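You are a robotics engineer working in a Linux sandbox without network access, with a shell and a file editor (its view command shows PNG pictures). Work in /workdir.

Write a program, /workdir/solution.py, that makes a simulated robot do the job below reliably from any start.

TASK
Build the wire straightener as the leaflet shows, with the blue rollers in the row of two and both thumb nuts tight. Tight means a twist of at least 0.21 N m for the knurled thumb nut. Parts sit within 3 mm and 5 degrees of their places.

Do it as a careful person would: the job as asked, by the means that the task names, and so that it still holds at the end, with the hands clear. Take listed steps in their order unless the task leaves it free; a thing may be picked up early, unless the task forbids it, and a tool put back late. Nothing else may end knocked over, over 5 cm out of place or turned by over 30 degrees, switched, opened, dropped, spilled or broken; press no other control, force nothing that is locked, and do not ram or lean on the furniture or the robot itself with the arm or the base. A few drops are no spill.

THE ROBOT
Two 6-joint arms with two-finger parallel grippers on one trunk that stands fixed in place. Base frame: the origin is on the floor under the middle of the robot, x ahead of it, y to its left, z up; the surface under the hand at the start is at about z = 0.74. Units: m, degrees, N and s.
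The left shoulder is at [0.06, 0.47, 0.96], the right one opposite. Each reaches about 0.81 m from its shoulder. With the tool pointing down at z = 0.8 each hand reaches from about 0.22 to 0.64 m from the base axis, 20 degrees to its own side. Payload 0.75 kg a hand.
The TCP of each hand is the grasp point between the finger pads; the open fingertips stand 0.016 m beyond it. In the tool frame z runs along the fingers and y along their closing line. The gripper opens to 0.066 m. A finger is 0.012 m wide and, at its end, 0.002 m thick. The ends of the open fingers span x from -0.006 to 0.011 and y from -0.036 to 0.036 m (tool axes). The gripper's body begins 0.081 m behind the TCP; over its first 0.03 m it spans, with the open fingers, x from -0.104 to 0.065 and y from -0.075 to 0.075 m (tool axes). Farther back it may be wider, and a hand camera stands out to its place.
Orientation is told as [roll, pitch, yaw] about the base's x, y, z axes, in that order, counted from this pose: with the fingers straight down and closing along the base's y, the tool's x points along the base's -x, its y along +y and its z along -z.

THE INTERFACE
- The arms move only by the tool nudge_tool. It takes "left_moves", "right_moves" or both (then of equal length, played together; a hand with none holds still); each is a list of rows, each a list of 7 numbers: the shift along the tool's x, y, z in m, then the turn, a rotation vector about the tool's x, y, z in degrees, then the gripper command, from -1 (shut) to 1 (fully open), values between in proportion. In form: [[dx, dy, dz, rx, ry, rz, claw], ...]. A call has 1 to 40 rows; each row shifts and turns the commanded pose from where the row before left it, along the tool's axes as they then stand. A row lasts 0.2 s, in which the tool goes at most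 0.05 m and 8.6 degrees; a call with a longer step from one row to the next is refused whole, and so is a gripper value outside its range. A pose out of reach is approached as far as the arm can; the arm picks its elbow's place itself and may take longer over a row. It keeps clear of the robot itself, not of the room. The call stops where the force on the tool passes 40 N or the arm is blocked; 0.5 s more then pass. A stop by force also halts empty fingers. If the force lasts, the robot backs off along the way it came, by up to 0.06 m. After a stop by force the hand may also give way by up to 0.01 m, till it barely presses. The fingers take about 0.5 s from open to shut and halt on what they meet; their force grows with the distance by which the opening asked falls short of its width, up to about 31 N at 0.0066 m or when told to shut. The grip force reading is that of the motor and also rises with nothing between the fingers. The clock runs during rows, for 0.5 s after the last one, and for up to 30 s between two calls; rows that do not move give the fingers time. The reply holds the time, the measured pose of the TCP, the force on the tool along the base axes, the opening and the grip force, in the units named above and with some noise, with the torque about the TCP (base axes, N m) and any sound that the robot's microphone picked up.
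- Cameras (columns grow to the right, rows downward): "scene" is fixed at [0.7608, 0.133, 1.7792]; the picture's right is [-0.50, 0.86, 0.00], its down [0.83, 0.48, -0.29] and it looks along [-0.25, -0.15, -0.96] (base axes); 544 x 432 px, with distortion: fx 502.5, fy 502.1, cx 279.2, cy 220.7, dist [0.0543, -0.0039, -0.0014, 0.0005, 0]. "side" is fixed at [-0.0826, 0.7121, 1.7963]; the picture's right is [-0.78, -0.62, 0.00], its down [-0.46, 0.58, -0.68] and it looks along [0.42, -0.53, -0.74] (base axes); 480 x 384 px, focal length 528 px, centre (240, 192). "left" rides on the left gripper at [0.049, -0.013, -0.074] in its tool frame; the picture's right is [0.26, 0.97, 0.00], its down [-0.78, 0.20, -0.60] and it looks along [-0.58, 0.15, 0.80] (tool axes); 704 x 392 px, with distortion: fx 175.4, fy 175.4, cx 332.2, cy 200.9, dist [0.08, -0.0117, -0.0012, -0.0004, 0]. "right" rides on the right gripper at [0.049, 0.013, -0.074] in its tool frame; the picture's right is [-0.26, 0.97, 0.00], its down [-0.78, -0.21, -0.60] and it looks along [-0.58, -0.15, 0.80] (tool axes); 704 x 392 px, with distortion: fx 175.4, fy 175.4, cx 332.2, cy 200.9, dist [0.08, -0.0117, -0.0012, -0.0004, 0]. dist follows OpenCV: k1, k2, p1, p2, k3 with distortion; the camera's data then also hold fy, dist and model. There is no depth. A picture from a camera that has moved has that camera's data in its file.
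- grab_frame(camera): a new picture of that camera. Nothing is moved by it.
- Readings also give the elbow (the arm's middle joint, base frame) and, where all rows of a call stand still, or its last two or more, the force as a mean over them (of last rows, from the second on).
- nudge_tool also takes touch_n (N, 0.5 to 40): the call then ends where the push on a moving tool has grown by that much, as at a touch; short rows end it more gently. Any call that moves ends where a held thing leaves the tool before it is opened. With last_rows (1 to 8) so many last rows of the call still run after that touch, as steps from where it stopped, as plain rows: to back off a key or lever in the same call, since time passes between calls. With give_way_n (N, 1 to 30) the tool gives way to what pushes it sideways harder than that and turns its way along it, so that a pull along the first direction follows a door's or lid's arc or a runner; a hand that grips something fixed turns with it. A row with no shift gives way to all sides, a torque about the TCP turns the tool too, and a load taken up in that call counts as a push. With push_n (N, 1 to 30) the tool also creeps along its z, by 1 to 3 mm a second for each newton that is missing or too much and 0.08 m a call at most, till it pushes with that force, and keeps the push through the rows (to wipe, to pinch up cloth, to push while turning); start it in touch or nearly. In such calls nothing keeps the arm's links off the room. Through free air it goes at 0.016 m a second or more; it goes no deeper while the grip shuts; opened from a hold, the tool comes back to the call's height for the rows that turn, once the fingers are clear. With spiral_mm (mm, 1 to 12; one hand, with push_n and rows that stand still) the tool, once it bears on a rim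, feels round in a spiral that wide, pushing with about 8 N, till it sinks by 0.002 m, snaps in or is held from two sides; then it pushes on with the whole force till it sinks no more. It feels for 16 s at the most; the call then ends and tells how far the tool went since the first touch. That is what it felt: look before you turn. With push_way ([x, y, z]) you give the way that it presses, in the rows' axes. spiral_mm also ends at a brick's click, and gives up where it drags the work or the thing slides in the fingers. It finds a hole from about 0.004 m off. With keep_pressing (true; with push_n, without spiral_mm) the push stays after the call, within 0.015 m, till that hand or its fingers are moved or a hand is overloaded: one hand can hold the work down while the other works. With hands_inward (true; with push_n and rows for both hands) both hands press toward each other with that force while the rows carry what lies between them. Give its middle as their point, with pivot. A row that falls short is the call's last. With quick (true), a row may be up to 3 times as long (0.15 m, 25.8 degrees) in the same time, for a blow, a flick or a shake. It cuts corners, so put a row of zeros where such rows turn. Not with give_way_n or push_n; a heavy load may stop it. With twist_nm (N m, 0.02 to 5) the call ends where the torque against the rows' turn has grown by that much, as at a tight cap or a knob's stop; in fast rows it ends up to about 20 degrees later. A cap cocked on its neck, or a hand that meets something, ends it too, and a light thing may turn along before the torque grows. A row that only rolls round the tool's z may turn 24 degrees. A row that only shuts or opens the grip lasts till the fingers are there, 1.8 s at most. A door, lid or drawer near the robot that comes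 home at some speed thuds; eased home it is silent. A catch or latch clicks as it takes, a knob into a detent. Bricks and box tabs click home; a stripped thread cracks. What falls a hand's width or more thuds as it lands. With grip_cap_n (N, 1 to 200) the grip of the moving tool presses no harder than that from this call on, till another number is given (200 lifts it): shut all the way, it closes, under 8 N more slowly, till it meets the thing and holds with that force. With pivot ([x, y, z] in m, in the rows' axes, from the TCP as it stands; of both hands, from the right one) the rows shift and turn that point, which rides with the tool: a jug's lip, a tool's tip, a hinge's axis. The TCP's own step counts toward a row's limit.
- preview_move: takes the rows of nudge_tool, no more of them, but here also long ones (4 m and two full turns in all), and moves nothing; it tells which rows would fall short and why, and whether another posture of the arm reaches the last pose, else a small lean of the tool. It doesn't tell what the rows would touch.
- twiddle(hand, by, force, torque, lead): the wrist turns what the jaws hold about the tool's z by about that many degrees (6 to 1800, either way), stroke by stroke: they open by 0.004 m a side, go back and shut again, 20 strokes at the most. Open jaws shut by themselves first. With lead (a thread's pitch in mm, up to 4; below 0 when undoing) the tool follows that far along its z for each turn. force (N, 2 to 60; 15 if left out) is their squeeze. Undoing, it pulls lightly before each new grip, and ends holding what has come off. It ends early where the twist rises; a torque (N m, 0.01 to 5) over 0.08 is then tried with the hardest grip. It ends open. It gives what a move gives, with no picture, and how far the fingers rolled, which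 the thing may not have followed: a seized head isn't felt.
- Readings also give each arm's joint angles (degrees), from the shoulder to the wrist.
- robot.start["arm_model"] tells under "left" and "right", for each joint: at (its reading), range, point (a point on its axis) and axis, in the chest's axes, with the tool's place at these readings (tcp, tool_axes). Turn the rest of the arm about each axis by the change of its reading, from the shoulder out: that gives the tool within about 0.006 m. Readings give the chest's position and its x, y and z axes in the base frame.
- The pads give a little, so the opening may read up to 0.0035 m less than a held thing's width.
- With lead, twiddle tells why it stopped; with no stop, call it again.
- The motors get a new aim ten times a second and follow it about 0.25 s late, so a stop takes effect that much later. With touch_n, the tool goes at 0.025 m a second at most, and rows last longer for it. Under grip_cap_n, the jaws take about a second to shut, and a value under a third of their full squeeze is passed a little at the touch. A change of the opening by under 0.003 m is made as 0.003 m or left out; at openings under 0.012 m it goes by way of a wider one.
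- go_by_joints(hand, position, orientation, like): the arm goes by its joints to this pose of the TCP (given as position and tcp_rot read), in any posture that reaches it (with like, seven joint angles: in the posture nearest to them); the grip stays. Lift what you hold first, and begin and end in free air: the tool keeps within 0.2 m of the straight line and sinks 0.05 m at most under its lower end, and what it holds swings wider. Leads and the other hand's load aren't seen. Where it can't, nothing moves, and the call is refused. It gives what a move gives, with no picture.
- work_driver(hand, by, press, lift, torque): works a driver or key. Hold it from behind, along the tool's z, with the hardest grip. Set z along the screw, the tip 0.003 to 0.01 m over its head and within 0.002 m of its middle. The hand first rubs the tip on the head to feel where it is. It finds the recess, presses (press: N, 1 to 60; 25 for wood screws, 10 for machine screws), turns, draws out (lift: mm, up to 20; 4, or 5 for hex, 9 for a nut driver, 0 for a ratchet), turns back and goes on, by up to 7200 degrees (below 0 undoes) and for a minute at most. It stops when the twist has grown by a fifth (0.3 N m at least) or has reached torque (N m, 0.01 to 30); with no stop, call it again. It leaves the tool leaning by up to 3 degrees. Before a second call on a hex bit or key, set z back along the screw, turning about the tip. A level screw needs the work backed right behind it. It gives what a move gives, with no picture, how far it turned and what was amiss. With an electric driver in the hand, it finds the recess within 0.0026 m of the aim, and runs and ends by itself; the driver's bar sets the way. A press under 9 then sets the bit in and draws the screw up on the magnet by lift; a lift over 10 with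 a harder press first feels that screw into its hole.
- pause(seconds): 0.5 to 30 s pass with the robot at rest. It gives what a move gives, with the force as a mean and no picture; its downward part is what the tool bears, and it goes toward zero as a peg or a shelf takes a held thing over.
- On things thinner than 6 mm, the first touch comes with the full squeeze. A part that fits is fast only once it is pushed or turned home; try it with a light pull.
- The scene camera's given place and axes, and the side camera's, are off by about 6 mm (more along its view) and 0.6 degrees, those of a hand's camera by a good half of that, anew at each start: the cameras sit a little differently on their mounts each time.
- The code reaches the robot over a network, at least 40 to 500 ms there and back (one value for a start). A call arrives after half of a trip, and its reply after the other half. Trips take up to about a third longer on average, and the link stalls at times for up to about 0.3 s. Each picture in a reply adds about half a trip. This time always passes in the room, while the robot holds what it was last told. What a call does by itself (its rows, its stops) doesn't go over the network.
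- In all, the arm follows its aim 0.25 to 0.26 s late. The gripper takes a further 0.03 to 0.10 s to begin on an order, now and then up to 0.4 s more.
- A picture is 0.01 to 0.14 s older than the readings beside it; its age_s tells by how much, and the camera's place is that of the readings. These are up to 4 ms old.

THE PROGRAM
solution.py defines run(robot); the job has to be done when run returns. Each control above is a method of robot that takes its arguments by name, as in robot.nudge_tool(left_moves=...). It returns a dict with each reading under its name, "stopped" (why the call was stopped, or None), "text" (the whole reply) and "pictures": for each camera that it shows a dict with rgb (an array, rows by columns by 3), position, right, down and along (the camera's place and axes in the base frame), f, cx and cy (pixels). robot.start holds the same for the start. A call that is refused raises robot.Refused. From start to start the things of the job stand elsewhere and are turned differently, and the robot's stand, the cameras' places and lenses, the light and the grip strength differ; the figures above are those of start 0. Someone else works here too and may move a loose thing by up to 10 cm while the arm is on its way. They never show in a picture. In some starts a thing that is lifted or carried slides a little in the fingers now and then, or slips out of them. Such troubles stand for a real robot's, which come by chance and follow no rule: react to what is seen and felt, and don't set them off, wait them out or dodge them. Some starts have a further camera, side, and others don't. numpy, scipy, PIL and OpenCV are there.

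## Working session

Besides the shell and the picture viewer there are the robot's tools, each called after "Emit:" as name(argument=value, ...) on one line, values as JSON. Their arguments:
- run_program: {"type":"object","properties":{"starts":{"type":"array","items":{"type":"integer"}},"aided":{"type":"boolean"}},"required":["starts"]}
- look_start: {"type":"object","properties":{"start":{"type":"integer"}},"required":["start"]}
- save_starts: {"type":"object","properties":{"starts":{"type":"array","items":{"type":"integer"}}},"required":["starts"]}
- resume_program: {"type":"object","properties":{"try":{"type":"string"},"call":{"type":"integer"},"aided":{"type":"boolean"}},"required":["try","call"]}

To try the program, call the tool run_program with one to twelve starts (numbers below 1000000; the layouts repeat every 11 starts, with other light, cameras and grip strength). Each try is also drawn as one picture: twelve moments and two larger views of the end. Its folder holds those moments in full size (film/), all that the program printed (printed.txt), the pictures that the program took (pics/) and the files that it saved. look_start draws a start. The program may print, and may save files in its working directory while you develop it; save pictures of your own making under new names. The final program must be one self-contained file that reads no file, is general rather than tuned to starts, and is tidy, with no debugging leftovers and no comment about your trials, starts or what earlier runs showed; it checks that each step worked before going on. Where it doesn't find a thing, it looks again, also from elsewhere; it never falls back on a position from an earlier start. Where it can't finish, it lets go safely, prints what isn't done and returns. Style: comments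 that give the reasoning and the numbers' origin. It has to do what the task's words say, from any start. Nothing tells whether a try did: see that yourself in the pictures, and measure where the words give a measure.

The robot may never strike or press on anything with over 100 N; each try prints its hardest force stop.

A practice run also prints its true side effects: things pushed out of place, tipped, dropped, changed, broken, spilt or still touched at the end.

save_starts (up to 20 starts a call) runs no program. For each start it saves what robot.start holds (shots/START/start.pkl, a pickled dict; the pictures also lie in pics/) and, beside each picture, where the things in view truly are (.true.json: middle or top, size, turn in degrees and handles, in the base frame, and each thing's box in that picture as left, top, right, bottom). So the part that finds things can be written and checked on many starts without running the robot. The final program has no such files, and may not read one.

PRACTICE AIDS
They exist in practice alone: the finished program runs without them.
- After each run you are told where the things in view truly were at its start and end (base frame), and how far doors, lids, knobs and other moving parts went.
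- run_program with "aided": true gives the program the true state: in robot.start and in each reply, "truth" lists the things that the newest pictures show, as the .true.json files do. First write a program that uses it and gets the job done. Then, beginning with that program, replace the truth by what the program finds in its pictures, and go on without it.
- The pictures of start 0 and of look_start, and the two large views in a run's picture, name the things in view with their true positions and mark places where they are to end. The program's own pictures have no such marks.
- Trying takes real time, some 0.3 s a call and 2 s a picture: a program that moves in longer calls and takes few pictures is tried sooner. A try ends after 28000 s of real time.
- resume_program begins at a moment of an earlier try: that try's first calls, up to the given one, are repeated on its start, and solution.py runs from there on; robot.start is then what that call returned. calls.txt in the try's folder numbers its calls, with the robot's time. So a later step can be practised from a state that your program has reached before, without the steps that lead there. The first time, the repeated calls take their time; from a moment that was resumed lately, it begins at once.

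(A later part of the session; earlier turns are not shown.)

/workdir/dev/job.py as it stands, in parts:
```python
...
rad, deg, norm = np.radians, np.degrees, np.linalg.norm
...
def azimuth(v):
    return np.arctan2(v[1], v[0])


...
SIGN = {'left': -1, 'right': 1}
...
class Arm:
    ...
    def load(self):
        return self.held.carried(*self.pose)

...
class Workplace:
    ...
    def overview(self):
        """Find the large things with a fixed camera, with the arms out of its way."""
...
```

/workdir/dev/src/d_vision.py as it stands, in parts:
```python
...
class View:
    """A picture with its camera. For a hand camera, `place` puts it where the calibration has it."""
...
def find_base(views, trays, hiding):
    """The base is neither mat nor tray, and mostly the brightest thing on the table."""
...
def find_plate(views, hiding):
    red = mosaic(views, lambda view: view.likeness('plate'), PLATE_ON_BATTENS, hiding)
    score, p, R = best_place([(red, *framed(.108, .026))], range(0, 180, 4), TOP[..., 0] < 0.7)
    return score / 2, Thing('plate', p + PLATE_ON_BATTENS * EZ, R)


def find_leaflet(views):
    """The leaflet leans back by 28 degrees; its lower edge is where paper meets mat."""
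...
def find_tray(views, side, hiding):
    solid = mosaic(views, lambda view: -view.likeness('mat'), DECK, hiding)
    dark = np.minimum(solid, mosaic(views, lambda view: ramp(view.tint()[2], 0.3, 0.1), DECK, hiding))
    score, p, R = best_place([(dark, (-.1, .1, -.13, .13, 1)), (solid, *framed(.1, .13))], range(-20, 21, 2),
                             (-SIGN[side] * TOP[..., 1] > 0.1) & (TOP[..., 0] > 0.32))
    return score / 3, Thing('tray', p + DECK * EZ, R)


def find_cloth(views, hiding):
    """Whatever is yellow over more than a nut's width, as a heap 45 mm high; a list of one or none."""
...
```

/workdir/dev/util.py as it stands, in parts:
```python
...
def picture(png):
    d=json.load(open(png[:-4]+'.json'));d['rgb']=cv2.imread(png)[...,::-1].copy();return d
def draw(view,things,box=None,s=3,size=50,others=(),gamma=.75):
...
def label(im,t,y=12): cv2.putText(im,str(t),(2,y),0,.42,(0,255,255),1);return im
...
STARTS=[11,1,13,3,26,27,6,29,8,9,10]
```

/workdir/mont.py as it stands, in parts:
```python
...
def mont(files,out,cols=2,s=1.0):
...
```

```bash
cd /workdir/dev; cat src/e_arm.py src/f_room.py src/g_job.py
```

```text
# ============================================================================ moving an arm

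# Each joint sticks until its aim is this far ahead; the shoulder also rests a little low.
STICKING = rad([.22, .62, .38, .05, .05, .1])
DROOP = rad([0, .15, 0, 0, 0, 0])


class Arm:
    """One arm, moved along paths of joint angles so that its posture is always the planned one."""

    def __init__(self, robot, side, cal):
        self.robot, self.side, self.cal = robot, side, cal
        self.take(robot.start)
        self.aim = self.q.copy()        # where the rows so far have left the commanded pose
        self.claw = 1.0
        self.held = None                # the part in the fingers, told in the tool frame

    def take(self, reply):
        self.q, self.gap = read_joints(reply, self.side), reply[self.side + '_finger_gap']
        self.stopped, self.text = reply.get('stopped'), reply.get('text', '')

    @property
    def pose(self):
        return self.cal.tool(self.side, self.q)

    @property
    def load(self):
        return self.held.carried(*self.pose)

    def send(self, rows, **options):
        for k in range(0, len(rows), 40):
            self.take(self.robot.nudge_tool(**{self.side + '_moves': rows[k:k + 40]}, **options))
            if self.stopped or 'out of reach' in self.text or 'push_n' in options:
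                self.aim = self.q.copy()
                return False
        return True

    def play(self, path, touching=False):
        """Lead each joint along the path by its sticking, and take that lead back at the end."""
        aims = []
        for k, q in enumerate(path):
            ahead = path[min(k + 2, len(path) - 1)] - (path[k - 2] if k > 1 else self.q)
            aims.append(q - DROOP + STICKING * np.clip(ahead / rad(0.1), -1, 1))
        rows, (p0, R0) = [], chain(self.side, self.aim)[:2]
        for self.aim in aims + [aims[-1], path[-1] - DROOP]:
            p, R = chain(self.side, self.aim)[:2]
            shift, twist = R0.T @ (p - p0), turn_of(R0.T @ R)
            count = int(max(norm(shift) / 0.049, norm(twist) / rad(8.5))) + 1
            rows += [np.r_[shift @ turn(twist * k / count) / count, deg(twist) / count, self.claw].tolist()
                     for k in range(count)]
            p0, R0 = p, R
        if self.send(rows) and not touching:
            self.aim = self.aim + 0.3 * (self.q - path[-1])      # learn the lasting part of the error

    def path_to(self, p, R, step):
        p0, R0 = self.pose
        twist = turn_of(R @ R0.T)
        count = int(max(norm(p - p0) / step, norm(twist) / rad(6))) + 1
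        return [self.cal.joints(self.side, p0 + (p - p0) * t, turn(twist * t) @ R0) for t in eased(count)]

    def line(self, p, R, step=0.02, touching=False):
        self.play(self.path_to(p, R, step), touching)

    def settle(self, p, R, within, tries=3):
        """Friction scatters each move by about 0.6 mm: repeat it until the pads are near enough."""
        for _ in range(tries):
            now_p, now_R = self.pose
            if norm((now_p + now_R @ PAD - p - R @ PAD) * [1, 1, 0.6]) < within:
                break
            self.line(p, R, 0.004)

    def grip(self, gap):
        self.claw = float(np.clip(gap / 0.033 - 1, -1, 1))
        self.send([[0] * 6 + [self.claw]])

    def look(self):
        picture = self.robot.grab_frame(camera=self.side)['pictures'][self.side]
        return View(picture, self.side, self.gap).place(self.cal)


def eased(count):
    """Fractions of a way in about `count` rows, the last of them short."""
    return np.r_[np.arange(1, count) / count, 1 - 0.3 / count, 1] if count > 2 else np.arange(1, count + 1) / count


# ============================================================================ room for the hand

PAD = np.array([0.003, 0, 0.012])       # the middle of the pads' ends, in the tool frame
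PLATFORM = Thing('platform', [-0.015, 0, 0.833])
NEAREST_X = 0.235                       # nearer than this the robot keeps a low hand off its platform


def body_points():
    """The underside and flanks of the gripper's rail, camera and camera mount."""
    blocks = [(-.03, .03, .08, -.081), (.03, .065, .03, -.081), (-.104, -.03, .028, -.081),
              (-.03, .035, .085, -.11), (-.115, .065, .03, -.125), (-.05, .05, .045, -.19)]
    return np.concatenate([lattice(np.linspace(x0, x1, 2 + int((x1 - x0) / 0.014)),
                                   np.linspace(-y, y, 2 + int(y / 0.007)), [z]).reshape(-1, 3) for x0, x1, y, z in blocks])


BODY = body_points()


@lru_cache(None)
def hand_points(gap_mm):
    """Points on the hand, and the margin that each is to keep: none at the tips, 6 mm at the body."""
    points = [BODY]
    for side in (-1, 1):
        corners = finger(gap_mm / 1000, side)
        for a, b, count in zip(corners, corners[1:], (6, 5, 4, 3)):
            rings = a + (b - a) * np.arange(count)[:, None, None] / count
            points += [(rings[:, :2] * (1 - t) + rings[:, 2:] * t).reshape(-1, 3) for t in np.linspace(0, 1, 4)]
    points = np.concatenate(points)
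    return points, np.clip((0.01 - points[:, 2]) * 0.066, 0, 0.006)


def clearances(poses, gap, things, held=None):
    """The hand's least distance from the table and from each thing, over all the tool poses."""
    points, margins = hand_points(round(gap * 1000))
    if held:
        skin = held.world(held.shape.skin[::3])
        points, margins = np.r_[points, skin], np.r_[margins, np.zeros(len(skin))]
    X = np.concatenate([points @ R.T + p for p, R in poses])
    margins = np.tile(margins, len(poses))
    least = [(X[:, 2] - margins).min() - TABLE]
    for thing in things:
        low, high = thing.bounds
        near = ((X > low - 0.02) & (X < high + 0.02)).all(1)
        least.append((thing.distance(X[near]) - margins[near]).min(initial=0.02) if near.any() else 0.02)
    return np.array(least)


def reach_cost(side, p, R, rise=0.06):
    """The cost of the arm's posture at that pose and `rise` above it; inf where it can't be had."""
    if p[0] < NEAREST_X or R[2, 2] > -0.4:
        return np.inf
    q = joints_for(side, p, R)
    room = min(leeway(q), leeway(joints_for(side, p + rise * EZ, R)))
    return np.inf if room < 2 else max(0, 1 - room / 22) ** 2 + 0.1 * q[3] ** 2 + 0.05 * q[5] ** 2


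def stance(side, hold, part, gap, things, spins, carrying=False):
    """The best tool pose from which `hold` has the part where it is, coming straight down.

    Gives (cost, p, R). `spins` are the turns about the part's axis that make no difference.
    """
    options, support = [], part.foot
    for spin in spins:
        R = part.R @ rz(spin) @ hold.R.T
        p = part.p - R @ hold.p
        if R[2, 2] < -0.4:
            # Take a low part a little higher rather than put the fingertips into what it lies on.
            tips = np.concatenate([finger(gap, s)[0] for s in (-1, 1)]) @ R[2] + p[2]
            lift = 0 if carrying else max(0, support + 0.0008 - tips.min())
            cost = reach_cost(side, p, R) + (lift / 0.004) ** 2 + 6 * R[2, 1] ** 2
            if lift < 0.0035 and cost < np.inf:
                options.append((cost, p + lift * EZ, R))
    best = np.inf, None, None
    for cost, p, R in sorted(options, key=lambda option: option[0]):
        if cost > best[0]:
            break
        room = clearances([(p + z * EZ, R) for z in (0, 0.012, 0.03)], gap, things)
        cost += 2 * (np.maximum(1 - room / 0.007, 0) ** 2).sum() if room.min() > 0 else np.inf
        if cost < best[0]:
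            best = cost, p, R
    return best


# ============================================================================ the job

COUNT = {'blue': 2, 'bush': 5, 'nut': 2, 'white': 3, 'axle': 5}     # the easiest to tell apart come first
CRUISE = 0.815                          # the lowest point of hand and load in travel: over the posts and nuts


class Trouble(Exception):
    """A step can't be done."""


class Workplace:
    """The two arms and what is known of the table."""

    def __init__(self, robot):
        self.robot, self.cal = robot, Calibration()
        self.arms = {side: Arm(robot, side, self.cal) for side in SIGN}
        self.fixtures = [PLATFORM]      # things to keep off
        self.loose = []                 # parts on the table and trays
        self.fitted = []                # parts on the base, told in its frame

    @property
    def base(self):
        return self.cal.mark('base')

    @property
    def trays(self):
        return [self.cal.mark(side) for side in SIGN]

    @property
    def built(self):
        base = self.base
        return [part.carried(base.p, base.R) for part in self.fitted]

    def things(self, but=None):
        return [thing for thing in self.fixtures + self.trays + [self.base] + self.built + self.loose if thing is not but]

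    def hiding(self, p, but=None):
        """The things near p that may hide something there."""
        return [thing for thing in self.things(but) if thing.kind != 'platform' and thing.distance(p) < 0.06]

    # ------------------------------------------------------------------------ travel

    def cruising(self, arm, q):
        """The joint angles q, raised if need be to the cruising height."""
        p, R = self.cal.tool(arm.side, q)
        low = TABLE + clearances([(p, R)], arm.gap, [], arm.held)[0]
        return q if low >= CRUISE else self.cal.joints(arm.side, p + (CRUISE - low) * EZ, R)

    def travel(self, arm, p, R):
        """Straight up, across by the joints, and straight down to the pose."""
        for other in self.arms.values():
            if other is not arm:
                self.park(other)
        self.go(arm, self.cal.joints(arm.side, p, R))

    def park(self, arm):
        q = joints_for(arm.side, np.array([0.28, -0.47 * SIGN[arm.side], 0.99]), tool_axes(0, 0))
        if abs(arm.q - q).max() > 0.2:
            self.go(arm, q)

    def go(self, arm, goal):
        def leg(a, b, step):
            poses = [chain(arm.side, a + (b - a) * t)[:2] for t in np.linspace(0, 1, 7)]
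            rows = max(max(norm(p1 - p0) / step, norm(turn_of(R0.T @ R1)) / rad(7.5))
                       for (p0, R0), (p1, R1) in zip(poses, poses[1:]))
            return [a + (b - a) * t for t in eased(int(6 * rows) + 1)] if rows > 0.01 else []

        def vertical(a, b):
            (p0, R), (p1, _) = self.cal.tool(arm.side, a), self.cal.tool(arm.side, b)
            count = int(norm(p1 - p0) / 0.02 + 0.9)
            return [self.cal.joints(arm.side, p0 + (p1 - p0) * t, R) for t in eased(count)]

        start, end = self.cruising(arm, arm.q), self.cruising(arm, goal)
        middle, routes = (start + end) / 2, []
        # The way across bulges outward; where that meets something, draw the arm in and up on the way.
        for drawn_in in rad([0, 8, 16, 28]):
            bend = drawn_in * np.array([0, -1, 0.6, 0, 0.4, 0])
            across = leg(start, middle + bend, 0.042) + leg(middle + bend, end, 0.042) if drawn_in else leg(start, end, 0.042)
            across = [self.cruising(arm, q) for q in across]
            poses = [self.cal.tool(arm.side, q) for q in across[1:-2]]
            room = clearances(poses, arm.gap, self.fixtures, arm.held).min() if poses else 1
            routes.append((room, across))
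            if room > 0.012:
                break
        across = max(routes, key=lambda route: route[0])[1]
        arm.play(vertical(arm.q, start) + across + vertical(end, goal) or [goal])
        if abs(arm.q - goal).max() > rad(4):
            arm.line(*self.cal.tool(arm.side, goal))

    # ------------------------------------------------------------------------ looking

    def viewpoint(self, side, target, distance, way=0, lean=0, roll=0):
        """A free tool pose whose camera has the target ahead along the fingers, nearest to the angles asked."""
        options = []
        for more_lean, more_way in lattice([0, 8, 16, 24, 32, 40, -10], [0, -20, 20, -45, 45]).reshape(-1, 2):
            R = tool_axes(bearing(side, target) + rad(way + more_way), rad(lean + more_lean), rad(roll))
            p = target - R @ (MOUNT[side][0] + distance * EZ)
            options.append((reach_cost(side, p, R, 0) + (more_lean / 25) ** 2 + (more_way / 50) ** 2, p, R))
        for cost, p, R in sorted(options, key=lambda option: option[0]):
            if cost < np.inf and clearances([(p, R)], 0.066, self.things(), self.arms[side].held).min() > 0.015:
                return p, R
        return None

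    def look_at(self, arm, target, distance, *angles):
        for farther in (0, 0.03, 0.07):
            pose = self.viewpoint(arm.side, target, distance + farther, *angles)
            if pose:
                self.travel(arm, *pose)
                return arm.look()
        return None

    def sight(self, view, name):
        """Fit a landmark in the view and learn from it. Gives it as this view has it, or None."""
        mark, (J, prior) = self.cal.mark(name), self.cal.sighting(view.place(self.cal), name)
        arm = self.arms[view.side]
        others = self.loose + self.built + ([arm.held.carried(*view.tool)] if arm.held else [])
        others = [thing for thing in others if mark.distance(thing.p) < 0.08]
        x, posterior, met, shown = locate(mark, [view], prior, others)
        self.note('sight', name, met, shown, x @ np.linalg.solve(prior, x), x[:3] * 1e3)
        if met < 25 or met < 0.35 * shown or x @ np.linalg.solve(prior, x) > 40:
            return None
        seen = mark.nudged(x).inside(view.p, view.R)
        self.cal.update(J, prior, x, posterior)
        view.place(self.cal)
        return seen.carried(view.p, view.R)

    def note(self, *words):
        pass

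    def overview(self):
        """Find the large things with a fixed camera, with the arms out of its way."""
        for arm in self.arms.values():
            self.park(arm)
        view = View(self.robot.grab_frame(camera='scene')['pictures']['scene'])
        found = outline(view)
        self.fixtures = [PLATFORM] + [found[name][1] for name in ('leaflet', 'cloth') if name in found]
        for side in SIGN:
            self.cal.set_mark(side, found[side][1], 0.012, 2)
        found['base'] = find_base([view], self.trays, self.fixtures[1:2])
        self.cal.set_mark('base', found['base'][1], 0.012, 2)
        found['plate'] = find_plate([view], self.fixtures[1:2])
        self.note('overview', {k: round(float(v[0]), 2) for k, v in found.items()})
        return found

    def calibrate(self, arm):
        """Views of the base from well different angles tell the joints' errors apart."""
        views = []
        for angles in ((0, 15, 0), (25, 25, 60), (-30, 30, 50), (-25, 15, -55), (30, 35, -50)):
            view = self.look_at(arm, self.base.p, 0.2, *angles)
            if view and self.sight(view, 'base'):
                views.append(view)
        return views

    def sweep(self, arm):
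        views, s = [], -SIGN[arm.side]
        for k, y in enumerate((0.03, 0.17, 0.31, 0.45)):
            for x in (0.36, 0.5, 0.64)[::1 if k % 2 else -1]:
                view = self.look_at(arm, np.array([x, s * y - 0.02, TABLE]), 0.21)
                if view:
                    views.append(view)
                    if self.cal.mark(arm.side).distance(np.array([x, s * y, DECK])) < 0.08:
                        self.sight(view, arm.side)
        return views

    def levels(self, kind, p):
        """The heights on which a part near p may stand."""
        inner = max(min(np.array(thing.shape.boxes[0][:2]) - abs(thing.own(p)[:2])) for thing in self.trays + [self.base])
        return [level for level, may in ((TABLE, inner < 0.015), (DECK, inner > -0.015),
                                         (DECK - 0.012, kind == "axle" and inner > 0.005)) if may]

    def recognise(self, views, kinds=COUNT):
        """Add the parts that the views show, and that aren't known yet, to the loose ones."""
        leaflet = self.fixtures[1]
        open_ground = ((TOP - leaflet.p) @ unit(leaflet.R[:, 0] * [1, 1, 0]) < -0.008) | (abs(leaflet.own(TOP)[..., 1]) > 0.22)
        open_ground &= (abs(TOP[..., 1]) < 0.56) & (self.base.distance(TOP + 0.75 * EZ) > 0.003)
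        for thing in self.fixtures[2:]:
            open_ground[thing.near(TOP + 0.75 * EZ, 0.003)] = False
        for kind in kinds:
            for seed in seeds(kind, views, open_ground)[:12]:
                if any(thing.distance(seed + z * EZ) < 0.004 for thing in self.loose for z in (0.748, 0.766)):
                    continue
                others = self.hiding(seed + DECK * EZ)
                near = best_views(seed + DECK * EZ, views, others)
                if near:
                    part, edges, colour = identify(kind, seed, near, self.levels(kind, seed), others)
                    good = colour > 0.4 and edges + colour > 0.9 and all(norm(part.p - other.p) > 0.012 for other in self.loose)
                    self.note('part', kind, good, part.p * 1e3, deg(part.tilt), edges, colour)
                    if good:
                        self.loose.append(part)
```

```bash
cd /workdir/dev; cat devjob.py util.py r3.py par.sh build.py r4.py r6.py r8.py; cat mech.py m1.py m2.py
```

```text
import sys,pickle,time
sys.path.insert(0,'/workdir/dev')
import job
from job import *
np.set_printoptions(suppress=True,linewidth=200,precision=1)
LOG=[]
OUT=[None]
def say(*w):
    if OUT[0] is None: return print(*w)
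    print(*w,file=OUT[0],flush=True)
class Counted:
    def __init__(s, robot, n=0): s.__dict__.update(robot=robot, n=n, start=robot.start, Refused=robot.Refused, last=robot.start, t=0)
    def __getattr__(s, name):
        def call(**k):
            s.n += 1
            s.last = r = getattr(s.robot, name)(**k)
            s.t = r.get('time_s', s.t)
            if r.get('stopped') or 'out of reach' in r.get('text',''): say('   !!', s.n, r.get('stopped'), extra(r)[:200])
            return r
        return call
def extra(r): return ' | '.join(l for l in r['text'].split('\n') if not l.startswith(('left_', 'right_', 'chest', 'time_s')) and 'joints allow' not in l)
def fmt(w):
    if isinstance(w,(float,np.floating)): return '%.2f'%w if abs(w)<20 else '%.0f'%w
    return str(w)
def note(self,*w): say('%d t%.0f'%(self.robot.n,self.robot.t),*map(fmt,w))
Workplace.note=note
_look=Arm.look
def look(self):
    v=_look(self);v.n=self.robot.n;v.truth=self.robot.last.get('truth')
    LOG.append(dict(n=v.n,side=self.side,gap=self.gap,truth=v.truth,x=self.cal.x.copy(),held=self.held and (self.held.kind,self.held.p,self.held.R)));return v
Arm.look=look
def _red(self): return (_shape,(next((k for k,s in SHAPES.items() if s is self),None) or self.rounds,))
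def _shape(k): return SHAPES[k] if isinstance(k,str) else Shape(k,step=.02)
Shape.__reduce__=_red
def save(name,w):
    r=w.robot;w.robot=None
    for a in w.arms.values(): a.robot=None
    pickle.dump((r.n,w),open(name+'.pkl','wb'));w.robot=r
    for a in w.arms.values(): a.robot=r
    pickle.dump(LOG,open('log.pkl','wb'))
def load(path,robot=None):
    n,w=pickle.load(open(path,'rb'))
    if robot:
        w.robot=Counted(robot,n)
        for a in w.arms.values(): a.robot=w.robot
    return w
import os,sys,json,glob,pickle,time
sys.path.insert(0,'/workdir');sys.path.insert(0,'/workdir/dev')
import build
from job import *
from mont import mont
np.set_printoptions(suppress=True,linewidth=200,precision=2)
def picture(png):
    d=json.load(open(png[:-4]+'.json'));d['rgb']=cv2.imread(png)[...,::-1].copy();return d
def draw(view,things,box=None,s=3,size=50,others=(),gamma=.75):
    if box is None:
        u=view.pixel(things[0].p).astype(int);box=(u[0]-size,u[1]-size,u[0]+size,u[1]+size)
    M=np.array([[s,0,-box[0]*s],[0,s,-box[1]*s]],float)
    im=cv2.warpAffine(np.ascontiguousarray(view.rgb[...,::-1]),M,(int((box[2]-box[0])*s),int((box[3]-box[1])*s)),flags=cv2.INTER_CUBIC)
    im=(255*(im/255.)**gamma).astype(np.uint8)
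    for t in things:
        X,T=visible_edges(t,view,others)
        for u in (view.pixel(X)-box[:2])*s:
            if 0<=u[0]<im.shape[1]-1 and 0<=u[1]<im.shape[0]-1: im[int(u[1]):int(u[1])+2,int(u[0]):int(u[0])+2]=(255,0,255)
    return im
def label(im,t,y=12): cv2.putText(im,str(t),(2,y),0,.42,(0,255,255),1);return im
def old_views(run,pkl):
    import core
    old=pickle.load(open(pkl,'rb'))[0];cal=Calibration();cal.x,cal.P=old.x.copy(),old.P.copy();cal.x[[12,40]]+=.001
    L=[l for l in pickle.load(open(f'/workdir/runs/{run}/log.pkl','rb')) if l['kind']=='pic']
    F=sorted(f for f in glob.glob(f'/workdir/runs/{run}/pics/*.png') if not os.path.basename(f).startswith('000'))[-len(L):]
    V=[]
    for l,f in zip(L,F):
        v=View(picture(f),l['side'],l['gap']).place(cal);v.tag,v.name,v.truth=l['tag'],os.path.basename(f)[:3],l['truth'];V.append(v)
    return cal,V
import devjob
from devjob import load
np.set_printoptions(suppress=True,linewidth=200,precision=1)
class Off:
    n=0;t=0
def views_of(run,cal=None,keep=lambda l:True):
    L=pickle.load(open(f'/workdir/runs/{run}/log.pkl','rb'));F=sorted(f for f in glob.glob(f'/workdir/runs/{run}/pics/*.png') if not os.path.basename(f).startswith('000') and f.endswith(('left.png','right.png')))
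    V=[]
    for l,f in zip(L,F[-len(L):]):
        if not keep(l): continue
        c=cal
        if c is None: c=Calibration();c.x=l['x']
        v=View(picture(f),l['side'],l['gap']).place(c);v.n,v.truth,v.file,v.logged=l['n'],l['truth'],f,l;V.append(v)
    return V
KIND={'steel axle':'axle','flanged bronze bush':'bush','white guide roller':'white','blue guide roller':'blue','straightener base':'base'}
STARTS=[11,1,13,3,26,27,6,29,8,9,10]
from util import *
def replay(s,trays=True):
    run=f'015_start{s}';w=load(f'../runs/{run}/overview.pkl');w.robot=Off();w.note=lambda *a:None
    V=views_of(run,w.cal);N={v.n:v for v in V};b0=w.base.p
    for n in (5,7,9,11,13): w.sight(N[n],'base')
    shift=np.r_[w.base.p-b0,0,0,0]
    w.fixtures[1:]=[t.nudged(shift) for t in w.fixtures[1:]]
    for side in SIGN: w.cal.set_mark(side,w.cal.mark(side).nudged(shift),.005,1.5)
    p=w.plate.nudged(shift);vs=[N[n].place(w.cal) for n in (43,45)]
    fits=[(locate(q,vs,spread(.005,.003,.5,2)),q) for q in (p,p.at(p.p,p.R@rz(np.pi)))];(x,C,met,n),q=max(fits,key=lambda f:f[0][2])
    w.plate=q.nudged(x);w.loose=[w.plate];w.platefit=[(f[0][2],f[0][3]) for f in fits];w.log=[]
    w.note=lambda *a:w.log.append(a)
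    for v in V:
        if v.n in (48,50,52,54,56): w.sight(v,'base')
        elif v.n>13 and trays: w.sight(v,v.side)
    for v in V: v.place(w.cal)
    L=w.fixtures[1];vs=[v for v in V if v.p[0]>.4]
    x=locate(L,vs,spread(.012,.0005,.1,1.5),[])[0];w.lx=x;w.fixtures[1]=L.nudged(x)
    w.oldcloth=w.fixtures[2];w.fixtures[2:]=find_cloth([v for v in V if v.side=='right'],w.fixtures[1:2])
    T={}
    for v in V:
        for t in v.truth: T[t['name'],tuple(t['centre'])]=t
    T=list(T.values());tb=[t for t in T if 'base' in t['name']][0];w.off=w.base.p-np.r_[tb['centre'][:2],DECK];w.T=[t for t in T if t is not tb]
    return w,V
if __name__=='__main__':
  for s in map(int,sys.argv[1:]):
    w,V=replay(s);t0=time.time();T,off=w.T,w.off
    notes=[];w.note=lambda *a:notes.append(a)
    for side in ('right','left'): w.recognise([v for v in V if v.side==side and not 38<v.n<46])
    print('start',s,'%.0fs'%(time.time()-t0),w.lx[:2]*1e3,'nuts',sum(t.kind=='nut' for t in w.loose));used=set()
    for _,kind,good,p,tilt,ed,co in notes:
        k=min(range(len(T)),key=lambda k:norm(T[k]['centre']+off-p/1e3));t=T[k];d=p-(t['centre']+off)*1e3
        ok=KIND[t['name']]==kind and norm(d)<10
        if ok and good: used.add(k)
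        if kind=='nut' and good and p[1]<-100 and abs(p[2]-765)<4 and tilt<5 and ed>.5: continue
        bad=ok and (abs(tilt-t['tilt'])>8 and abs(180-tilt-t['tilt'])>8 or kind in('axle','bush') and abs(tilt-t['tilt'])>8)
        if good and (not ok or bad or norm(d)>6 or ed+co<1) or not good and ok and k not in used: print('  ',kind,int(good),p if not ok else 'd%.0f'%norm(d),'%.0f/%s e%.2f c%.2f'%(tilt,t['tilt'] if ok else '-',ed,co))
    for k,t in enumerate(T):
        if k not in used and any(norm(t['centre']+off-n[3]/1e3)<.01 for n in notes): used.add(k)
    m=[(KIND[t['name']],t['centre'],t['tilt']) for k,t in enumerate(T) if k not in used]
    if m: print('   missed',m)
(python3 $1 11 1 13 3 26 27 > /tmp/a.txt 2>&1 &  python3 $1 6 29 8 9 10 > /tmp/b.txt 2>&1; wait); cat /tmp/a.txt /tmp/b.txt
import glob,sys,os
src=''.join(open(f).read() for f in sorted(glob.glob('/workdir/dev/src/*.py')))
if open('/workdir/dev/job.py').read()!=src:
    open('/workdir/dev/job.tmp%d'%os.getpid(),'w').write(src);os.replace('/workdir/dev/job.tmp%d'%os.getpid(),'/workdir/dev/job.py')
from r3 import *
ims=[]
for s,ns in ((11,(74,29)),(13,(76,21)),(29,(72,31))):
    w,V=replay(s);N={v.n:v for v in V}
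    for n,kinds in zip(ns,(('axle','bush','nut'),('white','blue','nut'))):
        v=N[n];ims.append(label(v.rgb[:220,100:600,::-1].copy(),(s,n)))
        ims.append((127*(1+np.dstack([v.likeness(k) for k in kinds]))).astype(np.uint8)[:220,100:600])
mont(ims,'../v/m.png',2,1.4)
from r3 import *
ims=[]
for s in (3,9,10):
    w,V=replay(s);got={}
    for t in w.T:
        k=(KIND[t['name']],t['tilt']>80)
        if k[0] in('blue',): continue
        p=t['centre']+w.off;vs=best_views(p,[v for v in V if (v.side=='left')==(p[1]>0)],w.hiding(p),4)
        if not vs: continue
        th=identify(k[0],p*[1,1,0],vs[:3],w.levels(k[0],p),w.hiding(p),.005)[0]
        for v in vs:
            u=v.pixel(th.world(th.shape.skin));size=np.ptp(u,axis=0).max()
            if v.free[int(np.clip(u[:,1].mean(),0,289)),int(np.clip(u[:,0].mean(),0,703))] and u.min()>3 and u[:,0].max()<700 and size>got.get(k,(0,))[0]: got[k]=(size,v,th)
    sd=seeds('nut',[v for v in V if v.side=='right'],w.fixtures[1:]);sd=[p for p in sd if w.cal.mark('right').distance(p+.757*EZ)<0][0]
    vs=[v for v in V if v.n in (39,41,29,31)];th=identify('nut',sd,vs,[DECK])[0];x=fit_edges(th,vs,spread(.003,.003,.3,.3),[2,2])[0];th=th.nudged(x);print('nut z',th.p*1e3)
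    got['nut',0]=(50,vs[-1],th)
    for k,(size,v,th) in sorted(got.items()):
        z=int(size*.62)+4;th=th.nudged(fit_edges(th,[v],spread(.002,.0005,1,1),[2,2])[0]);ims.append(label(draw(v,[th],s=130/z,size=z),(s,k[0],'%.2f'%quality(th,[v])[0])))
mont(ims,'../v/m.png',6)
from r3 import *
ims=[]
for s,items in ((8,[('axle',.552,.425),('axle',.509,.111),('nut',.48,-.436)]),(9,[('axle',.636,.178)]),(6,[('axle',.517,.479)])):
    w,V=replay(s)
    for k,x,y in items:
        p=np.array([x,y,DECK])+w.off;vs=best_views(p,[v for v in V if (v.side=='left')==(p[1]>0) and not 38<v.n<46],w.hiding(p))
        th,e,c=identify(k,p*[1,1,0],vs,w.levels(k,p),w.hiding(p))
        for v in vs:
            u=v.pixel(th.p).astype(int);z=32
            ims.append(label(draw(v,[th],s=4,size=z),(s,v.n,'%.2f %.2f'%quality(th,[v]))))
            M=np.array([[4,0,-(u[0]-z)*4],[0,4,-(u[1]-z)*4]],float);L=v.layers(k,.6)
            ims.append(cv2.warpAffine(np.uint8(np.dstack([127+127*L[...,2],255*norm(L[...,:2],axis=2),0*L[...,0]])),M,(256,256)))
        ims+=[0*ims[-1]]*(6-2*len(vs))
mont(ims,'../v/m.png',6)
from arm import *
PAD=np.array([.003,0,.012])
def over(a,P,R,h=.07):
    p=a.pose()[0]
    if p[2]<.85: a.line(np.r_[p[:2],.86],step=.03)
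    G=P-R@PAD
    a.swing(a.cal.joints(a.side,np.r_[G[:2],max(.86,G[2]+h)],R))
    return G
def pick(a,P,lean,width,roll=0,tag=''):
    R=tool_axes(bearing(a.side,P),rad(lean),rad(roll))
    a.grip(min(.066,width+.016));G=over(a,P,R)
    a.line(G+[0,0,.03],R);a.settle(G+[0,0,.03],R,.001,2);a.look('before'+tag)
    a.line(G,R,.01);a.settle(G,R,.0006,3)
    p0=a.pose();a.grip(0);p,R=a.pose();print('  picked gap',a.gap,'err',(p-G)*1e3,'moved',(p-p0[0])*1e3)
    held=(R.T@(P-p),R.T@EZ)
    a.line(p+[0,0,.06],R,.015);a.look('held'+tag)
    return held
def aimat(a,held,P,roll=0,az=None):
    lean=np.arccos(-held[1][2]);R=tool_axes(bearing(a.side,P) if az is None else az,lean,rad(roll))
    u=R@held[1];R=turn(np.cross(u,EZ))@R;u=R@held[1];R=turn(np.cross(u,EZ))@R
    return P-R@held[0],R
def where(a,held,P):
    p,R=a.pose();return (p+R@held[0]-P)*1e3
def insert(a,held,P,depth,off=(0,0),spiral=4,push=10,clear=.003,roll=0,az=None,plain=True,tag=''):
    G,R=aimat(a,held,P,roll,az);G=G+[*off,0]
    over(a,G+R@PAD,R);H=G+[0,0,depth+clear]
    a.line(H+[0,0,.01],R);a.line(H,R,.005);a.settle(H,R,.0005,4);print('  hover',where(a,held,P),a.force);a.look('hover'+tag)
    if plain:
        a.line(G,R,.004,free=0);print('  plain',where(a,held,P),a.force)
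    else:
        a.line(G+[0,0,depth-.001],R,.004,free=0)
    if where(a,held,P)[2]>2.5:
        t=time.time();t0=a.reply['time_s']
        a.take(robot_call(a,[[0]*6+[a.claw]]*3,push_n=push,spiral_mm=spiral,push_way=list(a.pose()[1].T@-EZ)))
        print('  spiral',where(a,held,P),a.force,a.gap,'%.1f s %.1f real'%(a.reply['time_s']-t0,time.time()-t),extra(a.reply))
        a.aim,a.slack=a.q.copy(),np.zeros(6)
    a.look('in'+tag)
def robot_call(a,rows,**k): return a.robot.nudge_tool(**{a.side+'_moves':rows},**k)
def release(a,width):
    p=a.pose()[0];a.grip(width+.008,2);print('  released moved',(a.pose()[0]-p)*1e3,extra(a.reply));a.line(a.pose()[0]+[0,0,.05],step=.015,free=1);a.look('done')
    B=a.cal.base()[0]
    print('  truth',[(t['name'][-4:],t['centre'],t.get('tilt')) for t in LOG[-1]['truth'] if norm(np.array(t['centre'][:2])-p[:2])<.025])
def hole(cal,k):
    B,Rb=cal.base();return B+Rb@[*HOLES[k],0]
from util import *
cal,V=old_views('010_start0','../runs/009_start0/dragged.pkl');cal,W=old_views('011_start0','../runs/009_start0/dragged.pkl');V+=W
N={v.name:v for v in V};print([(v.name,v.tag) for v in V[:20]])
P=np.diag([.002]*3+[.01]*3)**2;ims=[]
def one(kind,p,names,R=np.eye(3),P=P,size=45):
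    t=Thing(kind,p,R);vs=[N[n] for n in names];x,C,hit,seen=fit_edges(t,vs,P,[4,3,2,2]);t=t.nudged(x);print(kind,t.p*1e3,deg(t.tilt),hit,seen)
    for v in vs: ims.append(label(draw(v,[t],s=4*45/size,size=size),v.name))
one('axle',(.576,.393,.7625),[V[0].name,V[1].name][:1]);one('axle',(.644,.267,.7625),[V[10].name])
one('bush',(.444,.262,.768),['226']);one('bush',(.415,.199,.75),['226'])
one('white',(.532,-.225,.766),['350']);one('blue',(.45,-.191,.766),['465'],size=60)
one('axle',(.326,-.074,.7685),['393']);one('axle',(.301,-.041,.7685),['244'])
B=cal.base
for n in ('244','364'):
    x,C,hit,seen=fit_edges(B,[N[n]],P*.25,[3,2,2]);print(x*1e3,hit,seen);ims.append(draw(N[n],[B.nudged(x)],box=(220,30,400,210),s=2))
for n in ('244','364'): ims.append(cv2.resize((N[n].rgb[:,156:548,::-1]*(.5+.5*N[n].free[:,156:548,None])+60*(1-N[n].free[:,156:548,None])*[1,0,0]).astype(np.uint8),(360,360)))
mont(ims,'../v/m.png',4)
from util import *
cal,V=old_views('010_start0','../runs/009_start0/dragged.pkl');cal,W=old_views('011_start0','../runs/009_start0/dragged.pkl');V+=W
from collections import defaultdict
G=defaultdict(list)
for v in V: G[v.side,round(v.gap*500)].append(v)
print({k:len(g) for k,g in G.items()})
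def finger2(gap,side):
    sections=[(.017,-.002,.008,.002),(-.004,-.006,.014,.008),(-.03,-.011,.022,.017),(-.055,-.015,.029,.03),(-.075,-.015,.029,.035)]
    return np.array([[(x, side * (gap / 2 + y), z) for x in (low, high) for y in (0, thick)] for z, low, high, thick in sections])
ims=[]
for k,g in sorted(G.items(),key=lambda kv:-len(kv[1])):
    if k not in (('left',5),('left',14),('right',26),('right',33)): continue
    im=np.max([v.rgb for v in g],0)[...,::-1];im=(255*(im/255.)**.55).astype(np.uint8);im=cv2.resize(im,None,fx=2.4,fy=2.4)[330:].copy();v=g[0]
    for s in (-1,1):
        C=finger2(v.gap,s);U=(v.pixel(C@v.tool[1].T+v.tool[0])*2.4-[0,330]).astype(int)
        for c,col in enumerate([(255,0,0),(255,255,0),(0,0,255),(0,255,255)]):
            cv2.polylines(im,[U[:,c].copy()],False,col,1)
            for u in U[:,c]: cv2.circle(im,tuple(u),3,col,-1)
    ims.append(label(im,k))
mont(ims[:3],'../v/m.png',1)
```

View /workdir/start0/pics/000_scene.png

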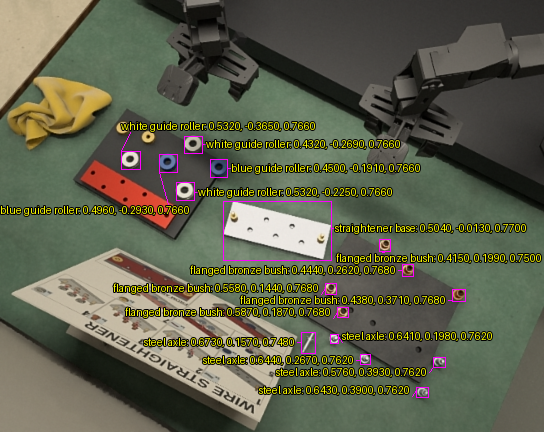

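```bash
cd /workdir; cat mont.py; ls runs; ls runs/015_start11 runs/015_start11/pics | head -70; cd dev; python3 -c "
from util import *
ims=[]
for s in STARTS:
    ims.append(label(cv2.imread(f'../runs/015_start{s}/pics/004_scene.png')[20:420,40:520],s))
mont(ims,'../v/m.png',4)
"
```

```text
import sys,cv2,numpy as np
def mont(files,out,cols=2,s=1.0):
    ims=[cv2.imread(f) if isinstance(f,str) else f for f in files]
    if s!=1: ims=[cv2.resize(i,None,fx=s,fy=s,interpolation=cv2.INTER_CUBIC if s>1 else cv2.INTER_AREA) for i in ims]
    h=max(i.shape[0] for i in ims);w=max(i.shape[1] for i in ims)
    rows=-(-len(ims)//cols)
    o=np.zeros((rows*h,cols*w,3),np.uint8)
    for k,i in enumerate(ims):
        o[k//cols*h:k//cols*h+i.shape[0],k%cols*w:k%cols*w+i.shape[1]]=i
        if isinstance(files[k],str): cv2.putText(o,files[k].split('/')[-1][:-4],(k%cols*w+3,k//cols*h+14),0,0.5,(0,255,255),1)
    cv2.imwrite(out,o)
if __name__=='__main__':
    mont(sys.argv[4:],sys.argv[1],int(sys.argv[2]),float(sys.argv[3]))
002_start10
003_start0
004_start0
005_start0
006_start0
007_start0
008_start0
008_start1
008_start2
009_start0
010_start0
011_start0
012_start0
014_start0
014_start1
015_start1
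015_start10
015_start11
015_start13
015_start26
015_start27
015_start29
015_start3
015_start6
015_start8
015_start9
runs/015_start11:
calls.txt
end.pkl
film
film.png
log.pkl
overview.pkl
pics
printed.txt
solution.py

runs/015_start11/pics:
000_left.json
000_left.png
000_right.json
000_right.png
000_scene.json
000_scene.png
000_side.json
000_side.png
004_scene.json
004_scene.png
007_right.json
007_right.png
009_right.json
009_right.png
012_right.json
012_right.png
015_right.json
015_right.png
017_right.json
017_right.png
020_right.json
020_right.png
022_right.json
022_right.png
025_right.json
025_right.png
027_right.json
027_right.png
030_right.json
030_right.png
032_right.json
032_right.png
035_right.json
035_right.png
037_right.json
037_right.png
040_right.json
040_right.png
042_right.json
042_right.png
045_right.json
045_right.png
047_right.json
047_right.png
050_right.json
050_right.png
052_right.json
052_right.png
055_right.json
055_right.png
057_right.json
057_right.png
061_left.json
061_left.png
064_left.json
064_left.png
067_left.json
067_left.png
```

View /workdir/v/m.png

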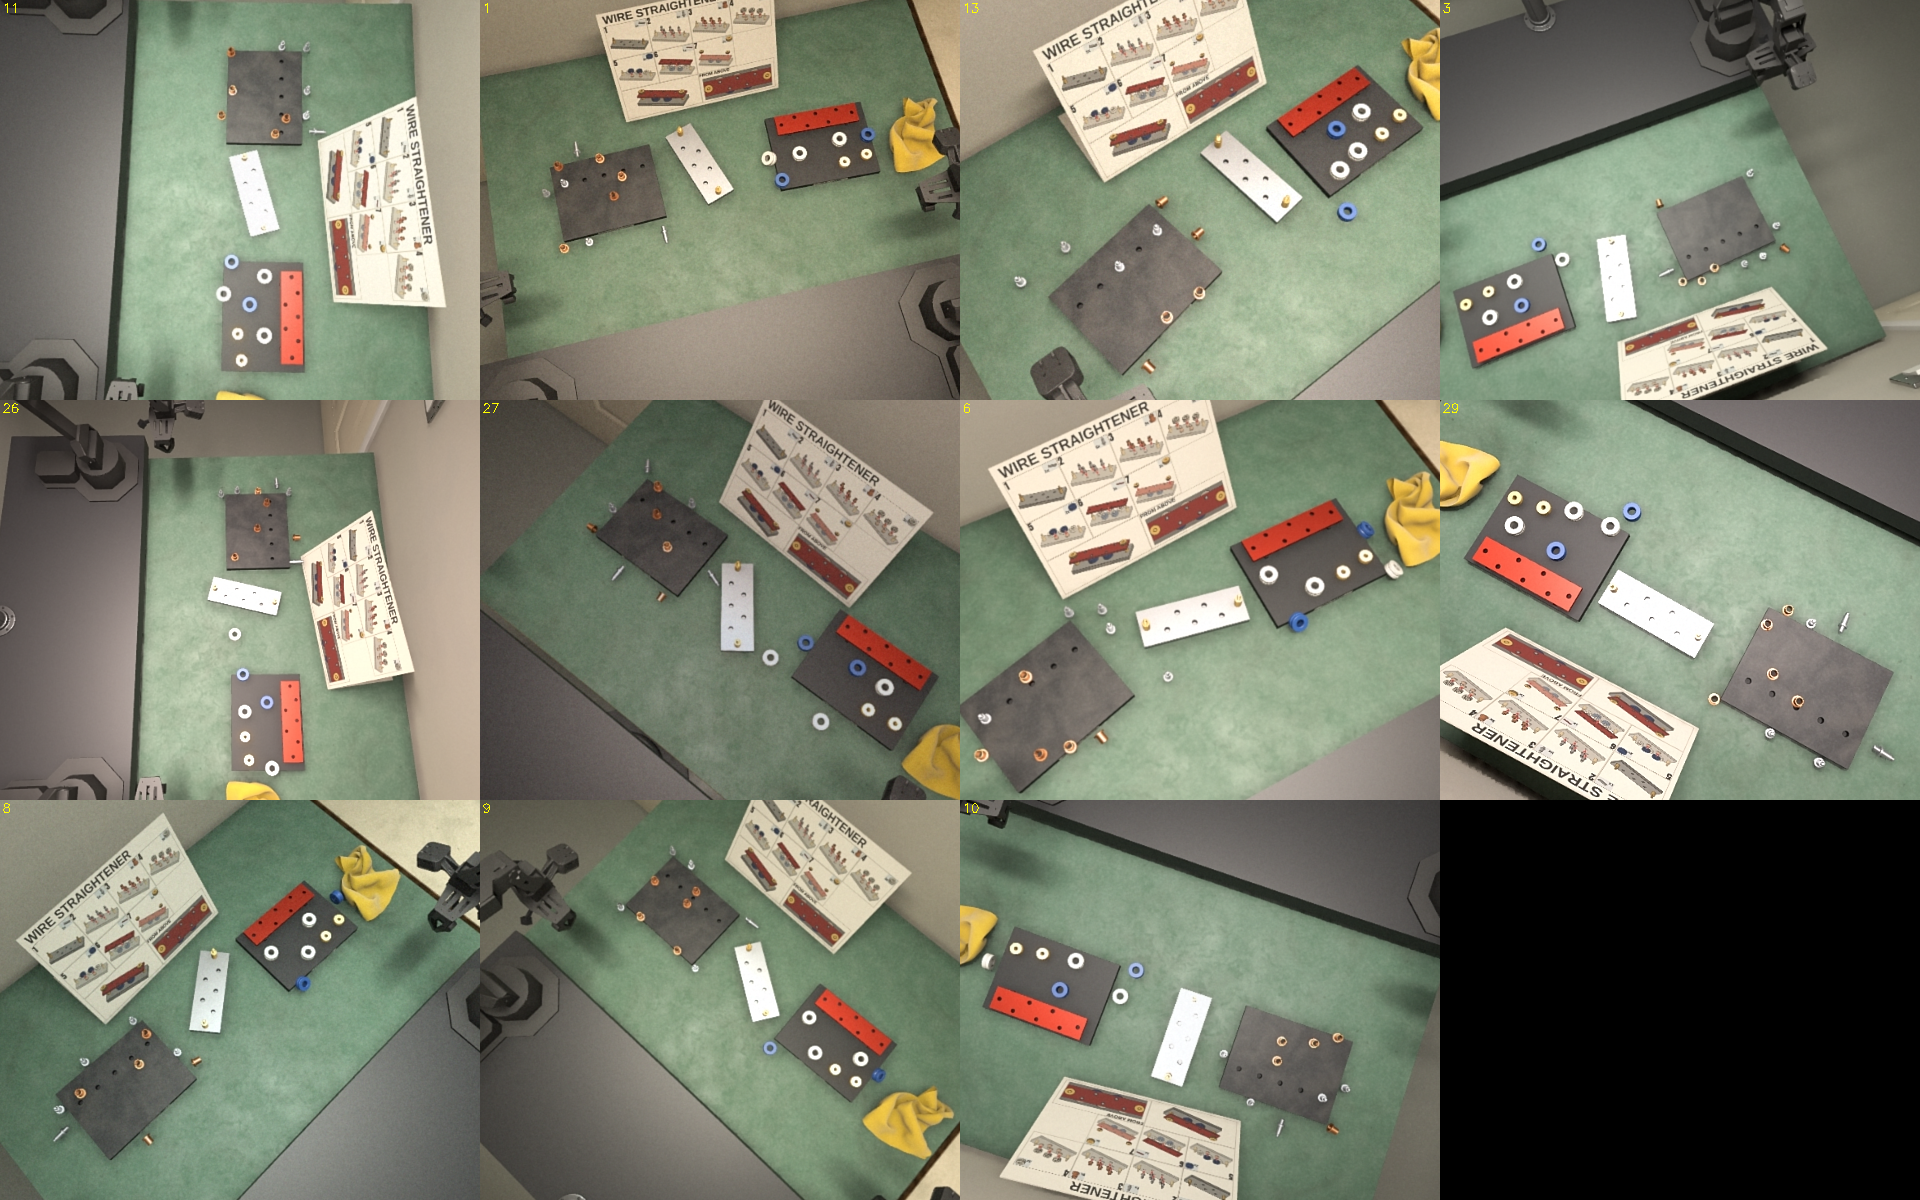

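```bash
cd /workdir/dev; cat > s1.py <<'E'
from util import *
ims=[]
for s in STARTS:
    v=View(picture(f'../runs/015_start{s}/pics/004_scene.png'));V=[v];t0=time.time()
    a,L=find_leaflet(V);T={sd:find_tray(V,sd,[L]) for sd in SIGN};tr=[t[1] for t in T.values()]
    b,B=find_base(V,tr,[L]);c,P=find_plate(V,[L]);C=find_cloth(V,[L])
    w=load(f'../runs/015_start{s}/overview.pkl')
    print(s,'%.1fs'%(time.time()-t0),np.array([a,T['left'][0],T['right'][0],b,c])*100,len(C),L.p[:2]*1e3,'%.0f'%deg(azimuth(L.R[:,0])),[round(norm(x.p-y.p)*1e3) for x,y in zip(tr+[B],w.trays+[w.base])])
    ims.append(label(draw(v,[L,B,P]+tr+C,box=(0,0,544,432),s=.9),s))
mont(ims,'../v/m.png',4)
E
python3 s1.py
```

```text
11 1.2s [80.1 86.7 85.6 85.  78. ] 1 [685. -66.] 4 [0, 0, 0]
1 1.2s [87.6 88.3 78.8 86.2 89.1] 1 [733. -57.] 0 [0, 0, 0]
13 1.3s [83.2 89.7 87.4 87.9 89.1] 1 [715.  39.] 0 [0, 0, 0]
3 1.3s [79.8 85.8 88.7 83.2 81.3] 1 [715.  96.] -2 [0, 0, 0]
26 1.3s [72.5 88.1 83.8 85.1 77.4] 1 [694.  -6.] 8 [0, 0, 0]
27 1.3s [78.9 89.2 86.1 85.8 88.3] 1 [727. -57.] -4 [0, 0, 0]
6 1.3s [77.2 87.9 78.5 86.2 86.1] 1 [700.  69.] 4 [0, 0, 0]
29 1.3s [84.7 88.1 87.5 68.7 85.8] 1 [685. -93.] 0 [0, 0, 0]
8 1.3s [75.5 88.6 80.3 84.9 86.8] 1 [715. -18.] 4 [0, 0, 0]
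9 1.3s [87.5 87.4 81.9 86.3 89.3] 1 [733. 159.] 0 [0, 0, 0]
10 1.3s [76.1 87.5 88.7 82.3 85.3] 1 [703. -33.] 6 [0, 0, 0]
```

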